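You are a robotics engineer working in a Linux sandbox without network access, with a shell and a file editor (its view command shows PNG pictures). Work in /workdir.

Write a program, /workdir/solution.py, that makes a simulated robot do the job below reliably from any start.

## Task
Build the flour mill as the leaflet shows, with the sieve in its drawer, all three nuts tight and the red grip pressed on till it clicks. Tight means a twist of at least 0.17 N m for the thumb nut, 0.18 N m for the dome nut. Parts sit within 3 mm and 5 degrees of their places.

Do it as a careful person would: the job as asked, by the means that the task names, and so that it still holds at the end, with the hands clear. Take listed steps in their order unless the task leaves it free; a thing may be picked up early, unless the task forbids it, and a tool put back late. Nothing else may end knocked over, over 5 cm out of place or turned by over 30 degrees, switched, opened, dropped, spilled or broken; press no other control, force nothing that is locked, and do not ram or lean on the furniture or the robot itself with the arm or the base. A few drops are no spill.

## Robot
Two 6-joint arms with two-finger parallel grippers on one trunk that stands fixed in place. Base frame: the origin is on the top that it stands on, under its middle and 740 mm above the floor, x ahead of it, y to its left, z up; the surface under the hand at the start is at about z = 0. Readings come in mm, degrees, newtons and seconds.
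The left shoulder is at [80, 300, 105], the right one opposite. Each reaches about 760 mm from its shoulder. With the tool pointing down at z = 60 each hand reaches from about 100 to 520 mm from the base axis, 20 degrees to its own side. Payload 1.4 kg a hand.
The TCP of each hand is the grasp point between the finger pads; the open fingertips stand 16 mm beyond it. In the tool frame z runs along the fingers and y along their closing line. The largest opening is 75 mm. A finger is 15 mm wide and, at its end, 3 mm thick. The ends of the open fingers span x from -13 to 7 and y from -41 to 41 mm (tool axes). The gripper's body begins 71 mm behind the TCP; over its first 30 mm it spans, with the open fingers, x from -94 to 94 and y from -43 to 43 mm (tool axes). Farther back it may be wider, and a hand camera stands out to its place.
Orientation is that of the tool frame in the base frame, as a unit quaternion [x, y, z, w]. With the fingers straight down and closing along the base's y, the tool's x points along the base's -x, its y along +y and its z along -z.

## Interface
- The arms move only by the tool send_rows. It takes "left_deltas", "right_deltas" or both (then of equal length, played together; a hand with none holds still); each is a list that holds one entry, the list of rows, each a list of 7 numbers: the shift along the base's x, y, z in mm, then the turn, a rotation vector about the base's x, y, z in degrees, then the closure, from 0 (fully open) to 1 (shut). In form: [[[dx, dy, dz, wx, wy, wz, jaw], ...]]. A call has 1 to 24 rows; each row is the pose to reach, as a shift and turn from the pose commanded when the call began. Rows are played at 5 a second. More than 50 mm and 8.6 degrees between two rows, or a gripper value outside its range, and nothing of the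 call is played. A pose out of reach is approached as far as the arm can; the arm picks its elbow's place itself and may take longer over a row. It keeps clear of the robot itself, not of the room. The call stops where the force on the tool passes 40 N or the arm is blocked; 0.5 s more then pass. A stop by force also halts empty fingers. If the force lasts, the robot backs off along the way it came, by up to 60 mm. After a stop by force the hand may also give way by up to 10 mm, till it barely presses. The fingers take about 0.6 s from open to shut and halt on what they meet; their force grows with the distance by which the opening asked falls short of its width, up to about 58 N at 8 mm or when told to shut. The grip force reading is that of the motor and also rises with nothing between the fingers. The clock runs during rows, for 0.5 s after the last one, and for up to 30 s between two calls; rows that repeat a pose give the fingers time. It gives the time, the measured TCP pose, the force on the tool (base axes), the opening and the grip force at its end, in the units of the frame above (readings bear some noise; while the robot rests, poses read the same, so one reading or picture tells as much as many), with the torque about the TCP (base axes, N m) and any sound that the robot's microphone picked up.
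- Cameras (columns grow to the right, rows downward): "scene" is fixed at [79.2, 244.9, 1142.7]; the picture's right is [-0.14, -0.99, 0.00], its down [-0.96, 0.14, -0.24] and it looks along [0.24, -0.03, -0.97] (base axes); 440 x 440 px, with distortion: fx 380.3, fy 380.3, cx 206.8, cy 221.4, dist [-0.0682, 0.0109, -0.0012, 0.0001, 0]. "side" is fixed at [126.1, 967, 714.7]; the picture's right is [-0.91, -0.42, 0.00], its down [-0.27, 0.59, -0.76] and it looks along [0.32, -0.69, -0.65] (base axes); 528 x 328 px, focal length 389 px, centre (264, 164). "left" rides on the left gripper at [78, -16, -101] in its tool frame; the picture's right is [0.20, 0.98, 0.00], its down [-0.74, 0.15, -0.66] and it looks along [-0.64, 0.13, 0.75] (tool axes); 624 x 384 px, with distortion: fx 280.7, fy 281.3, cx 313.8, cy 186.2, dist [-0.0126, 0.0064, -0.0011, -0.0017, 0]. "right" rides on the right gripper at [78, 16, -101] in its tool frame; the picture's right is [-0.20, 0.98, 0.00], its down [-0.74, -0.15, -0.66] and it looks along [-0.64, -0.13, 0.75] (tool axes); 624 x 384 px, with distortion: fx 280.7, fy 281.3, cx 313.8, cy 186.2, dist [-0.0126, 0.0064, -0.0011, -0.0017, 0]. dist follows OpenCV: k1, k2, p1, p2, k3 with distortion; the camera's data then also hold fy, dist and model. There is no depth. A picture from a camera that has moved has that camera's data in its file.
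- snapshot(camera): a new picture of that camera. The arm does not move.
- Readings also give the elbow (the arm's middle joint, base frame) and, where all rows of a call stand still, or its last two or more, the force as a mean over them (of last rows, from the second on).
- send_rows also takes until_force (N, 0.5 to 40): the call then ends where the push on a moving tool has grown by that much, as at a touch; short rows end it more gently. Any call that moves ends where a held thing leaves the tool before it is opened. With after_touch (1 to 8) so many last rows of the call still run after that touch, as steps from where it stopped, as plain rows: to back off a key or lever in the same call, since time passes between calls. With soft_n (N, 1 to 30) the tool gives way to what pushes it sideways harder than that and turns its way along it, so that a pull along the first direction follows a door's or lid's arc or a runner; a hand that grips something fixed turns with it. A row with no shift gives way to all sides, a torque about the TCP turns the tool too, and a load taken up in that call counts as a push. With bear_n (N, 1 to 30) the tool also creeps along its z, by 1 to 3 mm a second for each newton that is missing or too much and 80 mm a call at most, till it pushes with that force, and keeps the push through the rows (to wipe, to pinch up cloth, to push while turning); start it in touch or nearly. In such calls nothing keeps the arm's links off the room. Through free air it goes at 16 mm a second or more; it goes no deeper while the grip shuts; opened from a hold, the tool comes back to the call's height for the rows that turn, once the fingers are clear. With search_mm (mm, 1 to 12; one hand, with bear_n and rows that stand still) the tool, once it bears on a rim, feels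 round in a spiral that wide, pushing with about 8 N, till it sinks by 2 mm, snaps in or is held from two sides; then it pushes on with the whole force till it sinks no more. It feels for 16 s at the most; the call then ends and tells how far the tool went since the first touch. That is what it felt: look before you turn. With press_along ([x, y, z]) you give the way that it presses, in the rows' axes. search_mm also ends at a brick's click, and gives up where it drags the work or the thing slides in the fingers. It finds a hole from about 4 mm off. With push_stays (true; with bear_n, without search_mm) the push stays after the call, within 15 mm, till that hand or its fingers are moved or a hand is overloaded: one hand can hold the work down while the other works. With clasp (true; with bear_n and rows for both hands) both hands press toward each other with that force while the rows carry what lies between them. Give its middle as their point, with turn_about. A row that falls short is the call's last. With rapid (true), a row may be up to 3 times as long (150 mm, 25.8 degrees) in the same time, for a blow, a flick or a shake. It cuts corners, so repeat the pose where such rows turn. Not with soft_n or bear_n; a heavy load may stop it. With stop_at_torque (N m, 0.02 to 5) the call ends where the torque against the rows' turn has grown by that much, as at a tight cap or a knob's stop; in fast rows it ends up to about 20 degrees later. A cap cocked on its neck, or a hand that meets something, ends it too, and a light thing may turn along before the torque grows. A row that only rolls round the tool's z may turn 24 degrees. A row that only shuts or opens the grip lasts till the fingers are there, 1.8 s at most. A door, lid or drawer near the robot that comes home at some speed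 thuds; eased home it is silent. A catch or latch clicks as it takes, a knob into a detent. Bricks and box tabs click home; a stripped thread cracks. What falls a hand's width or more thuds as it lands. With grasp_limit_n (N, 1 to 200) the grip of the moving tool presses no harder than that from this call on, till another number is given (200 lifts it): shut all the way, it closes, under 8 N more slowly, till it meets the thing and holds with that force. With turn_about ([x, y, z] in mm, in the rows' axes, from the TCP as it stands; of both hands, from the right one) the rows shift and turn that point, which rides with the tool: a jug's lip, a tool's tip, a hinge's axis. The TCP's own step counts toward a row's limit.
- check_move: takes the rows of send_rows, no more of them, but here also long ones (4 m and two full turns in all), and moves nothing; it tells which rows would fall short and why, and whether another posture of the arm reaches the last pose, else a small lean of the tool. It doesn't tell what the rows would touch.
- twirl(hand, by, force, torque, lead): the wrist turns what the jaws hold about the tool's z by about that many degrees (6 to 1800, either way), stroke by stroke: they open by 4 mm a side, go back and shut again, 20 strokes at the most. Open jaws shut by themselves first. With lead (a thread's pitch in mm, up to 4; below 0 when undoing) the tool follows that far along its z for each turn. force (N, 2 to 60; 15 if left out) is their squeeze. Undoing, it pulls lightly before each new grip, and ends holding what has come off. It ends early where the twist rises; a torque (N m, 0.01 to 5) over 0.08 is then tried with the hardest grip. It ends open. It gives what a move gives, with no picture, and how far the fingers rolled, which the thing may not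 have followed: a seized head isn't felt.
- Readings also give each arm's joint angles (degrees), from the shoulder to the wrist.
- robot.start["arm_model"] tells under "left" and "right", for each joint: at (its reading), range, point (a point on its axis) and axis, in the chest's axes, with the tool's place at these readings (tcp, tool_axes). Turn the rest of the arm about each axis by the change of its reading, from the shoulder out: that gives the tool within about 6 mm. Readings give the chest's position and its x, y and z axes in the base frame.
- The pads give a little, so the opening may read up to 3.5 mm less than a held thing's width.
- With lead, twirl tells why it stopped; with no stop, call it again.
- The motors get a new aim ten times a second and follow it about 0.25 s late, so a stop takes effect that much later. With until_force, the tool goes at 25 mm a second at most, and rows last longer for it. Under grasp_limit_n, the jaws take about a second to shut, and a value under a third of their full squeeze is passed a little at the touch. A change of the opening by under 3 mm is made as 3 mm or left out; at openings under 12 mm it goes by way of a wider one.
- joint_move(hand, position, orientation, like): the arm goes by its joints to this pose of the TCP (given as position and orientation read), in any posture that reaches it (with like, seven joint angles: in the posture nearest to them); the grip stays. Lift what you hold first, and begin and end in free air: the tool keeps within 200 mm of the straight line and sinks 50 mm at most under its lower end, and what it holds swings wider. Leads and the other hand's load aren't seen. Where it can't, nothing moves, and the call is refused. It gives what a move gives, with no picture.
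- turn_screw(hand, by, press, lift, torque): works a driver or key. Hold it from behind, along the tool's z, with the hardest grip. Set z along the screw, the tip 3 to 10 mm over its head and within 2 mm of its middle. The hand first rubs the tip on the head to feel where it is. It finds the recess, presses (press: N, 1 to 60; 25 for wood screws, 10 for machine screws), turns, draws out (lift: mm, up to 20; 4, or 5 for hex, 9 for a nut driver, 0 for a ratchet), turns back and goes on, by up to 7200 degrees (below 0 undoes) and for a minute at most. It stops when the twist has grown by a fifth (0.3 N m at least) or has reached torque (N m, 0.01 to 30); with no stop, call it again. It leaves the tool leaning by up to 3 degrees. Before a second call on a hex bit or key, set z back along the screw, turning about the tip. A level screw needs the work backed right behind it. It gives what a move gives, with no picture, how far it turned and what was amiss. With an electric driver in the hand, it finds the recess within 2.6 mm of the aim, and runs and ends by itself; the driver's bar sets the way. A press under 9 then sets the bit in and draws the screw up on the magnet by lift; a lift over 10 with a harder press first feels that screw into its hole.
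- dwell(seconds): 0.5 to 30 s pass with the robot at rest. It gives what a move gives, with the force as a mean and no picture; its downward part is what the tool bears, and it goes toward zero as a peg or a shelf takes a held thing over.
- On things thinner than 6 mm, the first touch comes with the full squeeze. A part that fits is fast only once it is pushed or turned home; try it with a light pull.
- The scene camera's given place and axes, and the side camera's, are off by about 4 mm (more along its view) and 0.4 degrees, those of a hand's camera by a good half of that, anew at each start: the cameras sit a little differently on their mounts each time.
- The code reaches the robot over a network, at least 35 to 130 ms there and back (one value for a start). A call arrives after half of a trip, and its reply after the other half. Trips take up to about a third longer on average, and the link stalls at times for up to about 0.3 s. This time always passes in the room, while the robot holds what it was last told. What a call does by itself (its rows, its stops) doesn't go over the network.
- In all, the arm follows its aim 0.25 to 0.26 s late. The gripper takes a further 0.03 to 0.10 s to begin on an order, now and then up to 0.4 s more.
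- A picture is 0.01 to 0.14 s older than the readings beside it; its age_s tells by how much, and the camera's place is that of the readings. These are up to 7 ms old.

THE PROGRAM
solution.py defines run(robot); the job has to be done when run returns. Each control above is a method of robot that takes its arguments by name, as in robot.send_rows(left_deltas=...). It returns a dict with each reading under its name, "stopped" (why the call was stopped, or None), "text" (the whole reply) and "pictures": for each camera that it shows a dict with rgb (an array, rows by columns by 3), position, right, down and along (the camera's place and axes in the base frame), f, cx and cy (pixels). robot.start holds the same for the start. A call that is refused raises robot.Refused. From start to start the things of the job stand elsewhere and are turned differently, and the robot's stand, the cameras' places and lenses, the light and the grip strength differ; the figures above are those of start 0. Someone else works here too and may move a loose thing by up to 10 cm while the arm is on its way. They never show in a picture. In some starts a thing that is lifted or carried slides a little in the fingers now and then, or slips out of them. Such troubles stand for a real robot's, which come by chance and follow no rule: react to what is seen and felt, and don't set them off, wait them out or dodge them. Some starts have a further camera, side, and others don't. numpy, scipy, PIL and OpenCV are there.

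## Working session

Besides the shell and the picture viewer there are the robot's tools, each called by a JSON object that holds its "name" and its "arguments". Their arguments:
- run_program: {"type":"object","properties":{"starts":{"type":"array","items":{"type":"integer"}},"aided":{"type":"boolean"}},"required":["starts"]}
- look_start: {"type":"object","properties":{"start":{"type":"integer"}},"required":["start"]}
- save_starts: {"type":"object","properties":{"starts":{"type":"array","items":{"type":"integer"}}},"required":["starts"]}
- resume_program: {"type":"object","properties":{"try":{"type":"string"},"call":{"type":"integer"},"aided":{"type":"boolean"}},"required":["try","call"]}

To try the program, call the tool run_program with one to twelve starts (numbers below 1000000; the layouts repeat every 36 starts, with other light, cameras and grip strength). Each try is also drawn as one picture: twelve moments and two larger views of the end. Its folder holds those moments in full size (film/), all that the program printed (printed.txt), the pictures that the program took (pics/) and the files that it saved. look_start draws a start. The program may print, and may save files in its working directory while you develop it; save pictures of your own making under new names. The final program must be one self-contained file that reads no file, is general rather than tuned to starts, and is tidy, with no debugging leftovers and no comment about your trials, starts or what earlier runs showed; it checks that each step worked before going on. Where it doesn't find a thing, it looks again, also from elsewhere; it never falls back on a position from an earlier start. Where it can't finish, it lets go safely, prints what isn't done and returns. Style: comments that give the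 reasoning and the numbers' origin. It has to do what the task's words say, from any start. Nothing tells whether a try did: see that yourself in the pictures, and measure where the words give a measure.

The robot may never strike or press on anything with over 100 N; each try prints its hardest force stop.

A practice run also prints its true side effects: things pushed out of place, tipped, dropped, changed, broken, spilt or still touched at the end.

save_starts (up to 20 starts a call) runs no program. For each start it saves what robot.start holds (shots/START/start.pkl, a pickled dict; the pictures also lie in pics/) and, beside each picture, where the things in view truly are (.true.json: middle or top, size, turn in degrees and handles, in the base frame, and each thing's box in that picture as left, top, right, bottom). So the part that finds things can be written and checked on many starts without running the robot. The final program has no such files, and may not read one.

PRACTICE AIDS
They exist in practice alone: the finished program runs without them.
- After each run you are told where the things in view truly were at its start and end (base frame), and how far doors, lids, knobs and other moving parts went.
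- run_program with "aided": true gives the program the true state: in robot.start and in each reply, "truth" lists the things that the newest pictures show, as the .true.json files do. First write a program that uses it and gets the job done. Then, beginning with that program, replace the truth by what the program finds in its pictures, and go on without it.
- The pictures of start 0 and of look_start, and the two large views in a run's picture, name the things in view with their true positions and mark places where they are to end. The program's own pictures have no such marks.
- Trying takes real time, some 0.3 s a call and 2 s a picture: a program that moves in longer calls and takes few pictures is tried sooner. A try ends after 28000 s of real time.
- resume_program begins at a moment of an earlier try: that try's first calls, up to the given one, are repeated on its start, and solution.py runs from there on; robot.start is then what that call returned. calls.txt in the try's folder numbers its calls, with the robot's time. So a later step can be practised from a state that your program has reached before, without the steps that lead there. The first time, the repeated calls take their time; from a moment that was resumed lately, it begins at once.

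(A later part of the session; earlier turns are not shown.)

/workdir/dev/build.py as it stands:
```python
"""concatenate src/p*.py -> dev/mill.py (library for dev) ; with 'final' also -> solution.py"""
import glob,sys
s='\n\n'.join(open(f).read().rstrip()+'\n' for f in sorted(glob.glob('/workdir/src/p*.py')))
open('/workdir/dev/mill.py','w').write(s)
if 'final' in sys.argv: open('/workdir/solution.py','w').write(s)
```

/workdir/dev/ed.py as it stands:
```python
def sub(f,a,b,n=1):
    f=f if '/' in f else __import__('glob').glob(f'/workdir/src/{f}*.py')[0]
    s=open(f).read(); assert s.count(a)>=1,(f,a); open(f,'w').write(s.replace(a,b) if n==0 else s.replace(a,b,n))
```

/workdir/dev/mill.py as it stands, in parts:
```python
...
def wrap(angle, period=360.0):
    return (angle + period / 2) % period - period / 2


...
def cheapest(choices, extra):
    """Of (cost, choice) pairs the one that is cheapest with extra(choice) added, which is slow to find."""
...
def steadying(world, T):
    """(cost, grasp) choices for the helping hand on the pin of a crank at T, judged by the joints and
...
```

```bash
cd /workdir; cat src/p70_handle.py src/p75_fetch.py
```

```text
# ----------------------------------------------------------------------------
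# Taking hold of things and carrying them.
# ----------------------------------------------------------------------------

# A hold: where the fingertips go in the thing's frame, which way the fingers lean, the width between
# them, and the least, best and greatest lean. The arm reaches the top of the mill only with the hand
# leaning outward, and a part keeps the lean it was picked with; the camera would meet the table
# beyond some 40 degrees.
Hold = collections.namedtuple("Hold", "point yaws width leans")
HOLDS = {
    # The case is turned by its green seat, with a rod passing between the fingers.
    "case": [Hold((0, 0, 75.0), (-24, -12, 0, 12, 24, 156, 168, 180, 192, 204), 69.4, (20, 20, 20))],
    # The inner finger goes into the sieve and clamps its wall to the drawer's front.
    "drawer": [Hold((0, -65.5, 34), (0, 180), 13.0, (-10, 5, 35))],
    "sieve": [Hold((x, 0, 10), (90, -90), 2.0, (0, 15, 45)) for x in (-42.5, 42.5)]
    + [Hold((0, y, 10), (0, 180), 2.0, (0, 15, 45)) for y in (-51.5, 51.5)],
    "shaft": [Hold((0, 0, 66), (0,), 11.4, (15, 25, 55))],
    "cone": [Hold((0, 0, 1.8), (0,), 35.4, (10, 35, 45))],
    "ring": [Hold((0, 0, 19), (0,), 60.0, (10, 45, 50))],
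    "hopper": [Hold((0, y, 36), (0,), 3.5, (10, 30, 45)) for y in (-42.3, 42.3)],
    "pillar": [Hold((0, 0, 57), (0,), 17.0, (10, 30, 45))],
    "bridge": [Hold((0, 0, 1.8), (0, 180), 30.0, (10, 35, 40))],
    "thumb nut": [Hold((0, 0, 2.2), (0,), 24.0, (10, 30, 40))],
    "bush": [Hold((0, 0, 9), (0,), 28.0, (10, 30, 40))],
    "spacer": [Hold((0, 0, 1.8), (0,), 26.0, (10, 30, 40))],
    "crank": [Hold((0, 0, 1.8), (0, 180, -25, 25, 155, 205), 24.0, (10, 35, 40)),
              Hold((CRANK_PIN_X, 0, 12.0), range(0, 360, 30), 8.0, (10, 30, 45))],
    "dome nut": [Hold((0, 0, 2.5), (0,), 25.0, (10, 35, 40))],
    "grip": [Hold((0, 0, 20), (0,), 31.6, (10, 35, 45))],
}
Grasp = collections.namedtuple("Grasp", "pose width cost")  # the tool's pose in the thing's frame


def leaning(point, yaw, lean):
    """The tool's pose with the fingers leaning toward `yaw` and their lowest corner at the point's
    height, set back so that the point's plumb line runs well inside their faces."""
    axes = rz(yaw) @ ry(-lean) @ FINGERS_DOWN
    back = float(np.clip(FINGER_FRONT - lean / 8, 2.8, FINGER_FRONT))
    corners = np.array([(FINGER_FRONT, 0, FINGER_TIP), (-7, 0, FINGER_TIP - 1)]) @ axes.T
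    return pose(point - heading(yaw) * back - np.r_[corners[0, :2], corners[:, 2].min()], axes)


def grasps(kind, any_lean=False):
    """The grasps that may serve on the mill; a thing that is only moved aside may be taken at any lean."""
    return [Grasp(leaning(hold.point, yaw, lean), hold.width, abs(lean - hold.leans[1]) / 10)
            for hold in HOLDS[kind] for yaw in hold.yaws
            for lean in (range(-40, 61, 5) if any_lean else range(hold.leans[0], hold.leans[2] + 1, 5))]


def spins(kind):
    """The turns about its axis that leave a thing looking the same."""
    return range(0, 360, 15) if kind in ROUND else (0, 180) if kind in ("bridge", "sieve") else (0,)


def spun(angle):
    return upright(0, 0, 0, angle)


def lifted(T, height):
    return shifted(T, UP * height)


def opened(width, play):
    return min(FULL_OPENING, width + 2 * play)


def joint_cost(arm, poses):
    """0 for poses that the arm takes with ease, more near the ends of its joints, infinite beyond."""
    qs = [arm.joints_for(T) for T in poses]
    room = min(joint_room(q) for q in qs)
    if room < 3:
        return math.inf, qs
    return max(0, 12 - room) / 4 + (abs(qs[0][5]) + abs(qs[0][4])) / 90, qs


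def gap_cost(gap):
    return math.inf if gap < 2.5 else max(0.0, 12 - gap) ** 2 / 20


def cheapest(choices, extra):
    """Of (cost, choice) pairs the one that is cheapest with extra(choice) added, which is slow to find."""
    best = (math.inf, None)
    for cost, choice in sorted(choices, key=lambda item: item[0]):
        if cost >= best[0]:
            break
        cost += extra(choice)
        if cost < best[0]:
            best = (cost, choice)
    return best


PICK_HEIGHTS = (0, 15, 35)


def plan_pick(space, kind, T, grasp):
    """The cost of taking a thing at T with this grasp, and the spin at which that is."""
    choices = []
    for spin in (spins(kind) if kind in ROUND else (0,)):
        cost, qs = joint_cost(space.arm, [lifted(T @ spun(spin) @ grasp.pose, h) for h in PICK_HEIGHTS])
        choices.append((cost, (spin, qs)))
    opening = opened(grasp.width, 8)
    cost, choice = cheapest(choices, lambda c: gap_cost(min(space.gap(q, opening, tips=False) for q in c[1])))
    return cost, choice and choice[0]


def settle(arm, goal, point, sideways, up=1.0, tries=6):
    """Bring a point of the tool to where it is at the goal pose. The joints stick and then slip by
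    about a millimetre, so this takes a few pushes."""
    lag = (arm.aim - arm.read)[:3, 3]
    for attempt in range(tries):
        if norm((arm.aim - arm.read)[:3, 3] - lag) > 7:  # more than friction explains: something is in the way
            break
        miss = carry(goal, point) - carry(arm.pose, point)
        askew = norm(difference(goal, arm.pose)[3:])
        landed = attempt > 1 and -2 < miss[2] < 0  # the fingertips may be on the table already
        if norm(miss[:2]) < sideways and (abs(miss[2]) < up or landed) and askew < 1.5:
            return True
        # Small turns are left alone: correcting them would set more joints slipping.
        arm.push(goal if askew > 1.0 else shifted(arm.pose, miss * (1.0 if attempt < 3 else 0.7)))
    return False


def reach_for(arm, thing, grasp, spin, heights):
    """Bring the open fingers down round a thing, measuring it from above and again from each of the heights."""
    def goal(height=0.0):
        return lifted(thing.pose @ spun(spin) @ grasp.pose, height)

    world = arm.world
    arm.grip(opened(grasp.width, 8))
    space, qs = Space(arm), {height: arm.joints_for(goal(height)) for height in (60, 48)}
    top = next((h for h, q in qs.items() if joint_room(q) > 3 and space.gap(q, arm.width) > 6), PICK_HEIGHTS[-1])
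    arm.travel(goal(top))
    if not world.look(arm, thing):
        arm.move(goal(top - 10))
        # A thing that the search has found at the same place again is there, though it shows badly.
        if not world.look(arm, thing) and not thing.misses(thing.place):
            raise Lost(thing)
    for height in heights:
        if arm.move(goal(height), step=10, until_force=14):
            raise Trouble(f"the fingers met something over the {thing.kind}")
        world.look(arm, thing, extra=1)
    settle(arm, goal(), (FINGER_FRONT, 0, FINGER_TIP), 1.2, 0.7)


def shut_on(arm, thing, grasp, spin=0):
    width = arm.grip(0)
    if abs(width - grasp.width + 1) > min(4, grasp.width * 0.6 + 1) or width < grasp.width / 2:
        arm.grip(opened(grasp.width, 8))
        raise Lost(thing, "is not between the fingers")
    thing.local = thing.local @ spun(spin)
    thing.hand_to(arm.tool)
    arm.held, arm.clasp = thing, width


def take_hold(arm, thing, grasp, spin):
    arm.world.other(arm).park()
    reach_for(arm, thing, grasp, spin, (22, 3))
    shut_on(arm, thing, grasp, spin)
    centre_in_fingers(arm, thing, grasp)
    arm.world.look(arm, thing, extra=0)


def pick(arm, thing, grasp, spin):
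    """Take a thing up from where it stands, and see how it then hangs in the fingers."""
    take_hold(arm, thing, grasp, spin)
    arm.move(lifted(arm.pose, 30), step=10)
    for _ in range(3):
        thing.loosen([0.3, 0.3, 0.3, 1.0, 1.0, 0.5])
        arm.world.look(arm, thing, extra=0)
        if thing.place[2] > 25:
            return
        arm.withdraw(36 - thing.place[2])


def centre_in_fingers(arm, thing, grasp):
    """Shutting moves the thing to the middle between the fingers and squares it to their faces."""
    belief = thing.belief
    to_thing = adjoint(inverse(thing.local))
    free = to_thing @ np.diag([0.3, 4.0, 0.3, 3.0, 0.5, 3.0])
    belief.cov[thing.rows, thing.rows] += free @ free.T
    link = adjoint(thing.local) @ belief.link(thing, arm.tool)
    miss = difference(inverse(thing.local @ grasp.pose), np.eye(4))
    weight = np.diag(np.array([0, 1 / 0.3, 0, 1 / 0.6, 0, 0 if thing.kind in ROUND else 1 / 0.8]) ** 2)
    if thing.kind in ROUND:  # only its axis is squared, which leans in the tool's frame
        about = np.r_[0, 0, 0, np.cross(thing.local[:3, 2], (0, 1, 0))]
        weight[3, 3] = 0
        weight += np.outer(about, about) / 0.6 ** 2
    belief.learn(link, weight, weight @ miss)


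def put_down(arm, thing, T):
    """Stand the held thing on the table at T."""
    world = arm.world

    def goal(height):
        return lifted(T @ inverse(thing.local), height)

    arm.travel(goal(30))
    world.look(arm, thing)
    arm.move(goal(4), step=8)
    arm.push(goal(0), step=3)
    arm.glide(lifted(arm.aim, -5), 3)
    place, yaw = thing.place, yaw_of(thing.pose)
    arm.release(7)
    thing.put(None, upright(*place[:2], 0, yaw), lying(thing.kind, 2, 3))
    arm.withdraw(45)
    if not world.look(arm, thing):
        raise Lost(thing, "does not stand where it was put")
# ----------------------------------------------------------------------------
# Getting a part into a hand, by way of a free spot if need be.
# ----------------------------------------------------------------------------

ELBOW_ROOM = Body([tube(85, 0, 0, 60, "room")], 12.0)


def best_pick(space, kind, T, choices):
    """Of (cost, grasp, ...) choices the cheapest for taking a thing at T: its cost, spin and the choice."""
    found = {}

    def extra(n):
        cost, found[n] = plan_pick(space, kind, T, choices[n][1])
        return cost

    cost, n = cheapest([(choice[0], n) for n, choice in enumerate(choices)], extra)
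    return (cost, None, None) if n is None else (cost, found[n], choices[n])


def reach_cost(arm, kind, T, grasp):
    """What the joints alone say of a grasp on a thing at T, with a round thing facing the arm."""
    if kind in ROUND:
        T = pose(T[:3, 3], rz(arm.radial(T[:3, 3])))
    return joint_cost(arm, [T @ grasp.pose, lifted(T @ grasp.pose, PICK_HEIGHTS[-1])])[0]


def free_spots(world, thing, reserved):
    """(cost, pose), best first, for places where the thing would stand well clear of all else. They
    lie where the kit lay, so they are on the table for sure."""
    body, spots = body_of(thing.kind), []
    space = Space(world.builder, [thing], reserved, alone=True)
    for x, y in itertools.product(range(130, 510, 20), range(-400, 620, 20)):
        far = [norm((x, y) - arm.origin[:2, 3]) for arm in (world.builder, world.helper)]
        if min(far) < 185 or far[0] > 570:
            continue
        for yaw in (0,) if thing.kind in ROUND else range(0, 360, 30):
            T = upright(x, y, 0, yaw) @ pose(-body.middle * (1, 1, 0))
            if (carry(T, body.points[::5])[:, :2] @ world.field[:, :2].T + world.field[:, 2]).max() < 5:
                gap = space.gap_of(body, T, 45.0)
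                if gap < -body.reach / 3:
                    break
                if gap > 12:
                    spots.append(((45 - gap) / 8 + abs(far[0] - 330) / 100, T))
    return sorted(spots, key=lambda spot: spot[0])


def best_spot(world, thing, carriers, wanted, reserved):
    """Where to put a thing, and by which of the (cost, arm, grasp, ...) carriers, so that the building
    arm can then take it by one of the wanted grasps. Failing that, any spot is a step on the way."""
    kind, builder, choices = thing.kind, world.builder, []
    spaces = {arm: Space(arm, [thing], alone=True) for arm in world.arms.values()}
    for cost, T in free_spots(world, thing, reserved):
        carrying = sorted((c[0] + reach_cost(c[1], kind, T, c[2]), n) for n, c in enumerate(carriers))
        if carrying[0][0] < math.inf:
            taking = min([40] + [g.cost + reach_cost(builder, kind, T, g) for g in wanted])
            choices += [(cost + more + taking, cost, T, carriers[n]) for more, n in carrying[:3] if more < math.inf]
        if sum(choice[0] < 30 for choice in choices) > 300:
            break
    best = (math.inf, None, None)
    for n, (least, cost, T, carrier) in enumerate(sorted(choices, key=lambda choice: choice[0])[:400]):
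        if best[0] < least + n / 10:  # the longer the search, the more it settles for
            break
        putting, spin = plan_pick(spaces[carrier[1]], kind, T, carrier[2])
        cost += carrier[0] + putting
        if cost < best[0]:
            cost += min(40, best_pick(spaces[builder], kind, T, [(g.cost, g) for g in wanted])[0])
            best = (cost, T @ spun(spin), carrier) if cost < best[0] else best
    if best[1] is None:
        raise Trouble(f"no free spot for the {kind}")
    world.note("spot", kind, best[2][1].side, best[1][:2, 3], round(yaw_of(best[1])), round(best[0], 1))
    return best[1:]


def carriers_of(world, thing, without=()):
    """Some different ways to take a thing up, as (cost, arm, grasp, spin)."""
    carriers = []
    for any_lean, arm in itertools.product((False, True), world.arms.values()):
        space = Space(arm, [thing, *without], alone=True)
        choices = [(g.cost / 2, g) for g in grasps(thing.kind, any_lean)]
        for _ in range(0 if any_lean and any(carrier[0] < 5 for carrier in carriers) else 4):
            cost, spin, choice = best_pick(space, thing.kind, thing.pose, choices)
            if choice is None:
                break
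            carriers.append((cost + 2 * (arm is not world.builder), arm, choice[1], spin))
            choices = [c for c in choices if norm(difference(c[1].pose, choice[1].pose)) > 12]
    return carriers


def easy_grasps(kind):
    return [grasp for grasp in grasps(kind) if grasp.cost < 0.6]


def relay(world, thing, wanted, reserved=(), patience=2):
    """Move a thing to a free spot, with either arm. If its neighbours hem it in, they go first."""
    carriers = carriers_of(world, thing)
    near = sorted((t for t in world.loose() if t is not thing),
                  key=lambda t: body_of(t.kind).gap(t.pose, body_of(thing.kind), thing.pose, 150.0))[:4]
    if not carriers and patience and near:
        neighbour = next((t for t in near if carriers_of(world, thing, [t])), near[0])
        relay(world, neighbour, easy_grasps(neighbour.kind), [*reserved, (ELBOW_ROOM, thing.pose)], patience - 1)
        return relay(world, thing, wanted, reserved, patience - 1)
    if not carriers:
        raise Trouble(f"neither hand gets at the {thing.kind}")
    T, (_, arm, grasp, spin) = best_spot(world, thing, carriers, wanted, reserved)
    pick(arm, thing, grasp, spin)
    return put_down(arm, thing, T)


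def grasp_of(arm):
    """The grasp that an arm truly has on what it holds."""
    return Grasp(inverse(arm.held.local), arm.clasp, 0)


def set_aside(arm):
    thing = arm.held
    put_down(arm, thing, best_spot(arm.world, thing, [(0, arm, grasp_of(arm))], [], ())[0])


def ways_to_take(world, thing, plan):
    """The cheapest way to take a thing by a grasp that also serves at its goal, as (cost, arm, spin,
    grasp), and the grasps that would serve the building arm. plan(space, grasp) tells that cost."""
    ways, wanted = [], []
    for arm in (world.builder, world.helper):
        space = Space(arm, [thing], alone=True)
        choices = [(g.cost + plan(space, g), g) for g in grasps(thing.kind)]
        cost, spin, choice = best_pick(space, thing.kind, thing.pose, choices)
        ways.append((cost + 2 * (arm is not world.builder), arm, spin, choice and choice[1]))
        if arm is world.builder:
            wanted = [g._replace(cost=cost) for cost, g in sorted(choices, key=lambda c: c[0])[:8] if cost < math.inf]
    return min(ways, key=lambda way: way[0]), wanted


def fetch(world, thing, plan):
    """Get a thing into a hand, by a grasp that also serves at its goal. Returns that arm."""
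    arm = world.holder(thing)
    if arm and plan(Space(arm, [thing]), grasp_of(arm)) < math.inf:
        return arm
    if arm:
        set_aside(arm)
    for relays in range(3):
        (cost, arm, spin, grasp), wanted = ways_to_take(world, thing, plan)
        world.note("way", thing.kind, round(cost, 1), arm.side, grasp and round(180 - lean_of(grasp.pose)), [round(g.cost, 1) for g in wanted[:1]])
        # A grasp that is very cramped where the thing lies is worse than moving the thing once.
        if cost < (wanted[0].cost + 12 if wanted and not relays else math.inf):
            pick(arm, thing, grasp, spin)
            return arm
        if not wanted:
            break
        relay(world, thing, wanted)
    raise Trouble(f"no grasp takes the {thing.kind} to its place")
```

```bash
cd /workdir; export PYTHONPATH=$PYTHONPATH:/workdir/tmp:/workdir/dev:/workdir/src OMP_NUM_THREADS=1
python - <<'E'
from ed import sub
sub('p87', "    return cheapest(steadying(world, T), extra)", "    return cheapest(sorted(steadying(world, T), key=lambda choice: choice[0])[:30], extra)")
sub('p87', "for spin in range(0, 360, 10) if abs(wrap(spin, 180)) > 35]", "for spin in range(0, 360, 10) if abs(wrap(spin, 180)) > 35]")
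sub('p90', "if not (235 < far < 450 and across < 770 and 30", "if not (235 < far < 450 and across < 770 and T[0, 3] > 270 and 30")
sub('p90', "(across - 700) / 2) / 15) ** 2", "(across - 680) / 2) / 15) ** 2")
E
python dev/build.py; cat dev/all36.sh; (for n in 18 21 22; do timeout 400 python dev/fake.py $n 2>&1 | tail -1; done > tmp/all_a.txt &  for n in 24 29 32; do timeout 400 python dev/fake.py $n 2>&1 | tail -1; done > tmp/all_b.txt; wait); cat tmp/all_a.txt tmp/all_b.txt | cut -c1-330
```

```text
#!/bin/bash
# all layouts offline, in the background -> tmp/all_*.txt
cd /workdir; export PYTHONPATH=$PYTHONPATH:/workdir/tmp:/workdir/dev:/workdir/src OMP_NUM_THREADS=1
mkdir -p tmp/snap; cp dev/mill.py dev/fake.py tmp/snap/; sed -i "s#sys.path.insert(0,'/workdir/dev')#sys.path.insert(0,'/workdir/tmp/snap')#" tmp/snap/fake.py
timeout 3000 python tmp/snap/fake.py ${1:-32 8 28 1 0 2 4 5 6 7 9 10 11 12 13 14} > tmp/all_a.txt 2>&1 &
timeout 3000 python tmp/snap/fake.py ${2:-16 17 18 19 21 22 23 24 25 26 27 29 30 31 33 35} > tmp/all_b.txt 2>&1 &
wait
18 FAIL tightening the thumb nut: no room to turn the thumb nut in tighten_thumb_nut screw_down __init__ cpu 60 sim 419 calls 259 pics 116 relays ['grip/l'] sites ['14.0:[155.7 137.9]120>[283.7 137.9]-171'] 4 hard [('hopper', 3.1, 'r'), ('pillar', 6.0, 'r')] ['the drawer 34'] 
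21 OK cpu 77 sim 978 calls 553 pics 206 relays ['drawer/l'] sites ['8.6:[390.  25.]-93>[406.  41.]-172'] 2 hard [('drawer', inf, 'l'), ('hopper', 3.1, 'r'), ('thumb nut', 2.9, 'r')] ['the drawer 24', 'the crank 10'] 
22 OK cpu 75 sim 954 calls 551 pics 210 relays ['bridge/l', 'crank/l'] sites ['6.0:[404.  65.]-117>[404.  65.]-169'] 2 hard [('cone', 7.3, 'r'), ('hopper', 3.2, 'r'), ('bridge', inf, 'l'), ('crank', inf, 'l')] ['the drawer 12', 'the bridge 8', 'the crank 18'] 
24 OK cpu 96 sim 937 calls 538 pics 203 relays ['crank/l'] sites ['6.8:[316.  58.]-91>[316.  58.]-178'] 2 hard [('hopper', 2.6, 'r'), ('crank', inf, 'l'), ('dome nut', 2.3, 'r')] ['the drawer 11', 'the bridge 12', 'the crank 22'] 
29 OK cpu 70 sim 948 calls 544 pics 205 relays ['bush/l'] sites ['11.1:[413.  59.]73>[397.  59.]175'] 3 hard [('ring', 4.9, 'r'), ('hopper', 3.1, 'r'), ('crank', 9.5, 'r')] ['the drawer 20', 'the crank 11'] 
32 FAIL the cone: neither hand gets at the cone in fit_part bring fetch relay relay relay cpu 106 sim 253 calls 150 pics 72 relays ['ring/l', 'drawer/l', 'thumb nut/l', 'bush/r'] sites ['21.6:[431.9 471.5]2>[335.9 407.5]-121'] 4 hard [('drawer', inf, 'l'), ('cone', inf, 'l')] ['the drawer 40'] 
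```

{"name": "run_program", "arguments": {"starts": [1,2,3,5,6,8,10,11], "aided": true}}

```text
start 1: the simulator could not run this start; take another

start 2: the simulator could not run this start; take another

start 3: the simulator could not run this start; take another

start 5: the simulator could not run this start; take another

start 6: the simulator could not run this start; take another

start 8: the simulator could not run this start; take another

start 10: the simulator could not run this start; take another

start 11: the simulator could not run this start; take another
```

```bash
cd /workdir; ls runs | tail -12; cat solution.py; free -m; ps aux --sort=-%mem | head -8 | cut -c1-200; df -h /workdir /tmp | cat
```

```text
044_start4
044_start42
044_start7
045_start32
046_start1
046_start10
046_start11
046_start2
046_start3
046_start5
046_start6
046_start8
import sys; sys.path.insert(0,'/workdir/dev')
import go
def run(robot): go.run(robot)
               total        used        free      shared  buff/cache   available
Mem:            3984         368        3646          13         188        3616
Swap:              0           0           0
USER       PID %CPU %MEM    VSZ   RSS TTY      STAT START   TIME COMMAND
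root         1  0.4  0.3  68580 15484 ?        S<Ll Dec26   4:11 /process_api --firecracker-init --addr 0.0.0.0:2024 --max-ws-buffer-size 32768 --block-local-connections --log-vsock-port 5002 --contro
agent    21406  100  0.1   7112  4240 ?        R    14:08   0:00 ps aux --sort=-%mem
agent    21408  0.0  0.0   7696  3404 ?        S    14:08   0:00 cut -c1-200
agent      446  0.0  0.0   6120  3384 ?        Ss   Dec26   0:02 bash /dev/fd/3
agent    21398  0.0  0.0   6120  3376 ?        S    14:08   0:00 bash /dev/fd/3
agent    21407  0.0  0.0   7696  3272 ?        S    14:08   0:00 head -8
Filesystem      Size  Used Avail Use% Mounted on
/dev/vda        252G  3.5G   78G   5% /
/dev/vda        252G  3.5G   78G   5% /
```

```bash
cd /workdir; for d in runs/046_*; do echo $d $(ls $d | wc -l) $(ls $d/pics 2>/dev/null | wc -l); ls -la --time-style=full-iso $d | tail -n +4 | awk '{print $5,$7,$9}' | cut -c1-60 | tail -4; done; cat dev/go.py
```

```text
runs/046_start1 6 28
4096 13:23:40.809769201 pics
0 13:23:19.150664204 printed.txt
4096 13:23:40.841188111 raw
86 13:23:18.825189100 solution.py
runs/046_start10 6 28
4096 13:24:00.665187221 pics
0 13:23:31.967208415 printed.txt
4096 13:24:00.749187217 raw
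86 13:23:31.649567507 solution.py
runs/046_start11 7 28
4096 13:23:43.398119325 pics
0 13:23:20.494152090 printed.txt
4096 13:23:43.454080376 raw
86 13:23:20.192824688 solution.py
runs/046_start2 7 28
4096 13:23:56.149651437 pics
0 13:23:30.014243280 printed.txt
4096 13:23:56.221187421 raw
86 13:23:29.647031765 solution.py
runs/046_start3 7 28
4096 13:23:57.986794601 pics
0 13:23:30.877188559 printed.txt
4096 13:23:58.057668043 raw
86 13:23:30.557645923 solution.py
runs/046_start5 6 28
4096 13:23:59.074478661 pics
0 13:23:32.129188503 printed.txt
4096 13:23:59.149380306 raw
86 13:23:31.814582439 solution.py
runs/046_start6 7 28
4096 13:23:43.110703965 pics
0 13:23:20.599480091 printed.txt
4096 13:23:43.141188008 raw
86 13:23:20.281795886 solution.py
runs/046_start8 6 28
4096 13:23:41.978076367 pics
0 13:23:19.652818049 printed.txt
4096 13:23:42.029188058 raw
86 13:23:19.241931491 solution.py
"""dev runner: the real steps, with logs and checkpoints"""
from h import *
import h
def truths(w,kinds=None):
    L=[(tpose(t),t) for t in getattr(w.robot,'truth',[]) or []]
    case=[T for (k,T),t in L if k=='case']
    if case: w.true_case=case[0]
    C=getattr(w,'true_case',None); out=[]
    for (k,T),t in L:
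        if k in SHAPES and (kinds is None or k in kinds):
            if C is not None and k!='case' and norm((T-C)[:2,3])<100: D=inverse(C)@T; out.append(f"{k} rel({D[0,3]:.0f},{D[1,3]:.0f},{t['foot_top_z'][0]:.0f}) y{yaw_of(D):.0f} t{t.get('tilt')}")
            elif kinds: out.append(f"{k} at {t['centre']} y{t['yaw']} t{t.get('tilt')}")
    return '; '.join(out)
_insist=insist
def run(robot,ck=None,stop=None):
    watchdog(3000)
    if ck:
        N[0],(w,i)=pickle.load(open(ck,'rb')); w.robot=Tap(robot)
        for t in w.things: t.solids=SHAPES[t.kind]
        for s,a in w.arms.items(): a.note(read_pose(robot.start,s))
    else: w=World(Tap(robot)); i=0
    todo=list(steps(w))
    def note(self,*a):
        if a[0] in('offer','\nview'): return
        log('  *',*a)
        if a[0]=='TROUBLE': log('    in',' '.join(f'{f.name}' for f in traceback.extract_tb(a[1].__traceback__)[1:]),'| truth:',truths(w,[getattr(a[1],'thing',w.things[0]).kind]))
    World.note=note
    try:
        for i in range(i,len(todo)):
            name,step=todo[i]; log(f'=== {i} {name}'); c0=time.process_time()
            insist(w,step)
            kind=[k for k in SHAPES if name.endswith(k)]
            log(f"--- done {name} t={w.robot.last['time']:.0f} cpu {time.process_time()-c0:.0f} | {truths(w,kind+['case'])}")
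            checkpoint((w,i+1),w,f'{i+1:02d}')
            if stop is not None and i>=stop: break
        else: log('BUILT')
    except Trouble as e: log('GAVE UP',e,'in',' '.join(f.name for f in traceback.extract_tb(e.__traceback__)[1:]))
    except Exception: log('CRASH',traceback.format_exc())
    else:
        for a in w.arms.values():
            with contextlib.suppress(Trouble): a.park()
    w.robot.snapshot(camera='scene'); log('END',truths(w),f"t={w.robot.last['time']:.0f} cpu {time.process_time():.0f} real {time.time()-T0:.0f}")
```

```bash
cd /workdir; for d in runs/046_start1 runs/046_start11 runs/046_start2; do ls -la --time-style=full-iso $d | tail -n +2 | awk '{print $5,$7,$9}' | cut -c1-70; tail -8 $d/log.txt | cut -c1-200; tail -3 $d/calls.txt 2>/dev/null| cut -c1-200; done; dmesg 2>/dev/null | tail -5; ls /tmp/bash_jobs.*/ | tail -3
```

```text
4096 13:24:33.477185748 .
4096 13:23:31.801188517 ..
4096 13:23:40.813188113 .link
197052 13:24:50.077185002 fits.pkl
2182 13:25:17.393183775 log.txt
4096 13:23:40.809769201 pics
0 13:23:19.150664204 printed.txt
4096 13:23:40.841188111 raw
86 13:23:18.825189100 solution.py
  * took hopper 1.36
  * took ring 1.26
  * took sieve 1.24
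  * took rack 1.13
  * took drawer 0.97
  * took case 3.08
  * took leaflet 2.65
  * took leaflet 2.5
4096 14:08:04.469068491 .
4096 13:23:31.801188517 ..
4096 14:08:07.695948450 .link
407885 14:08:04.485068490 ck_01.pkl
683270 14:08:02.393068584 fits.pkl
2634 14:08:07.689068346 log.txt
4096 13:23:43.398119325 pics
0 13:23:20.494152090 printed.txt
4096 13:23:43.454080376 raw
86 13:23:20.192824688 solution.py
  * took cone 2.94
  * took thumb nut 2.88
  * took thumb nut 2.74
  * took dome nut 1.75
--- done finding the parts t=39 cpu 292 | case at [318.0, 160.0, 85.0] y-90.0 t0
== checkpoint 01 call 21 real 2683s
=== 1 the sieve
  * way sieve 5.0 left 15 [np.float64(4.9)]
4096 14:08:04.181068504 .
4096 13:23:31.801188517 ..
4096 14:08:08.100198946 .link
411758 14:08:04.189068503 ck_01.pkl
694220 14:08:01.997068602 fits.pkl
2644 14:08:08.093068328 log.txt
4096 13:23:56.149651437 pics
0 13:23:30.014243280 printed.txt
4096 13:23:56.221187421 raw
86 13:23:29.647031765 solution.py
  * took grip 2.9
  * took cone 2.89
  * took thumb nut 2.82
  * took dome nut 1.31
--- done finding the parts t=39 cpu 280 | case at [390.0, 35.0, 85.0] y-90.0 t0
== checkpoint 01 call 21 real 2673s
=== 1 the sieve
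  * way sieve 5.7 left 15 [np.float64(5.6)]
eb19aeeca68c
```

```bash
cd /workdir; for d in runs/046_start*; do echo $d $(stat -c %y $d/log.txt | cut -c12-19) $(tail -1 $d/log.txt | cut -c1-100); done; cat runs/046_start11/log.txt | cut -c1-160 | head -70; grep -h "done finding" runs/044*/log.txt | cut -c1-80;  grep -h "checkpoint 01" runs/044*/log.txt
```

```text
runs/046_start1 13:25:17 NOTES.md dev log.txt old ov pics runs shots solution.py src start0 tmp took leaflet 2.5
runs/046_start10 14:07:48 NOTES.md dev log.txt old ov pics runs shots solution.py src start0 tmp took dome nut 1.12
runs/046_start11 14:08:07 NOTES.md dev log.txt old ov pics runs shots solution.py src start0 tmp way sieve 5.0 left 15 [np.float64(4.9)]
runs/046_start2 14:08:08 NOTES.md dev log.txt old ov pics runs shots solution.py src start0 tmp way sieve 5.7 left 15 [np.float64(5.6)]
runs/046_start3 14:08:11 NOTES.md dev log.txt old ov pics runs shots solution.py src start0 tmp way sieve 7.1 left 15 [np.float64(6.6)]
runs/046_start5 14:07:54 NOTES.md dev log.txt old ov pics runs shots solution.py src start0 tmp took dome nut 1.5
runs/046_start6 14:07:55 === 1 the sieve
runs/046_start8 13:25:08 NOTES.md dev log.txt old ov pics runs shots solution.py src start0 tmp took leaflet 1.98
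=== 0 finding the parts
1 t=3.5 r0.9 l 14 d [-102.7    3.5  116.6    0.3  -16.5    0. ] j0.00  got [-101.2    2.9  116.6] [  0.3 -16.7   0. ] z 224.6 w 75.0 0.1 F [ 1.5 -0.1  0.6] M [0
2 t=7.0 r0.8 r 14 d [-104.    -3.1  107.7   -0.2  -16.9    0.1] j0.00  got [-102.8   -2.8  108.1] [ -0.4 -16.9   0.1] z 224.9 w 75.0 0.1 F [0.8 0.7 1.8] M [-0.0
3 t=10.2 r0.8 r 12 d [-135.   211.9    0.     0.     0.    65. ] j0.00  got [-134.7  211.8   -1. ] [ 0.3 -0.1 64.6] z 223.9 w 75.0 0.1 F [ 0.7 -0.6 -1.7] M [-0.
5 t=14.0 r0.9 r 14 d [ 17.5  26.2   7.5   9.2  16.  -77.5] j0.00  got [15.1 25.5  7.7] [  9.   16.2 -76.9] z 231.6 w 75.0 0.0 F [ 0.1 -0.7 -0.4] M [-0.01, -0.02
7 t=16.9 r0.8 r 10 d [ 120.1 -253.2   -6.8  -19.    -9.9   32.6] j0.00  got [ 118.9 -252.4   -6.6] [-19.   -9.9  32.2] z 225.0 w 75.0 0.0 F [ 0.1 -0.2 -0.6] M [
9 t=20.1 r0.9 r 11 d [-132.1 -252.3   12.7  -16.7    9.6   17.9] j0.00  got [-129.3 -251.4   12. ] [-16.7   9.5  17.9] z 237.0 w 75.0 0.1 F [ 0.  -0.9  1.1] M [
11 t=23.5 r0.9 l 12 d [-135.  -211.9    0.    -0.     0.   -65. ] j0.00  got [-136.2 -211.2    0. ] [ -0.1   0.1 -64.9] z 224.4 w 75.0 0.0 F [ 0.   1.9 -2.8] M 
13 t=28.3 r1.2 l 19 d [ 71.1 -19.3  13.4 -15.7  22.5 116.2] j0.00  got [ 71.4 -19.6  13.1] [-15.4  22.4 115.8] z 237.5 w 75.0 0.1 F [-0.9  0.  -0.3] M [0.0, -0.
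15 t=31.8 r0.9 l 12 d [ 60.3 190.6 -13.4  21.3 -11.1 -62.2] j0.00  got [ 59.7 191.4 -12.3] [ 21.2 -11.  -61.9] z 225.2 w 75.0 0.0 F [-0.4 -0.6 -1.4] M [0.04, -0
17 t=35.0 r0.8 l 11 d [-80.  219.7   0.   -0.    0.   60. ] j0.00  got [-80.4 217.6   0.3] [ 0.2 -0.4 59.8] z 225.5 w 75.0 0.0 F [ 0.4 -0.5 -0.3] M [0.0, 0.02, 
19 t=38.7 r1.0 l 14 d [-94.  102.3  13.4  12.4  21.4 -76.9] j0.00  got [-92.6 103.5  11.9] [ 12.2  21.8 -76.5] z 237.4 w 75.0 0.0 F [ 0.4 -0.4 -1.2] M [0.01, 0.
  * took case 1.41
  * took leaflet 1.37
  * took sieve 1.5
  * took hopper 1.44
  * took rack 1.07
  * took drawer 0.95
  * took ring 0.92
  * took case 3.05
  * took leaflet 2.92
  * took leaflet 2.54
  * took hopper 3.11
  * took crank 2.97
  * took drawer 2.68
  * took sieve 2.57
  * took rack 2.39
  * took ring 2.04
  * took bridge 1.77
  * took spacer 3.45
  * took bush 3.37
  * took grip 2.96
  * took cone 2.94
  * took thumb nut 2.88
  * took thumb nut 2.74
  * took dome nut 1.75
--- done finding the parts t=39 cpu 292 | case at [318.0, 160.0, 85.0] y-90.0 t0
== checkpoint 01 call 21 real 2683s
=== 1 the sieve
  * way sieve 5.0 left 15 [np.float64(4.9)]
--- done finding the parts t=39 cpu 51 | case at [398.0, 226.0, 85.0] y-91.0 t0
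--- done finding the parts t=39 cpu 51 | case at [423.0, 29.0, 85.0] y-96.0 t0
--- done finding the parts t=39 cpu 50 | case at [390.0, 35.0, 85.0] y-90.0 t0
--- done finding the parts t=38 cpu 51 | case at [429.0, 138.0, 85.0] y-87.0 t0
--- done finding the parts t=38 cpu 51 | case at [420.0, 32.0, 85.0] y-88.0 t0
--- done finding the parts t=39 cpu 52 | case at [406.0, 38.0, 85.0] y-97.0 t0
== checkpoint 01 call 21 real 168s
== checkpoint 01 call 21 real 167s
== checkpoint 01 call 21 real 161s
== checkpoint 01 call 21 real 165s
== checkpoint 01 call 21 real 159s
== checkpoint 01 call 21 real 171s
```

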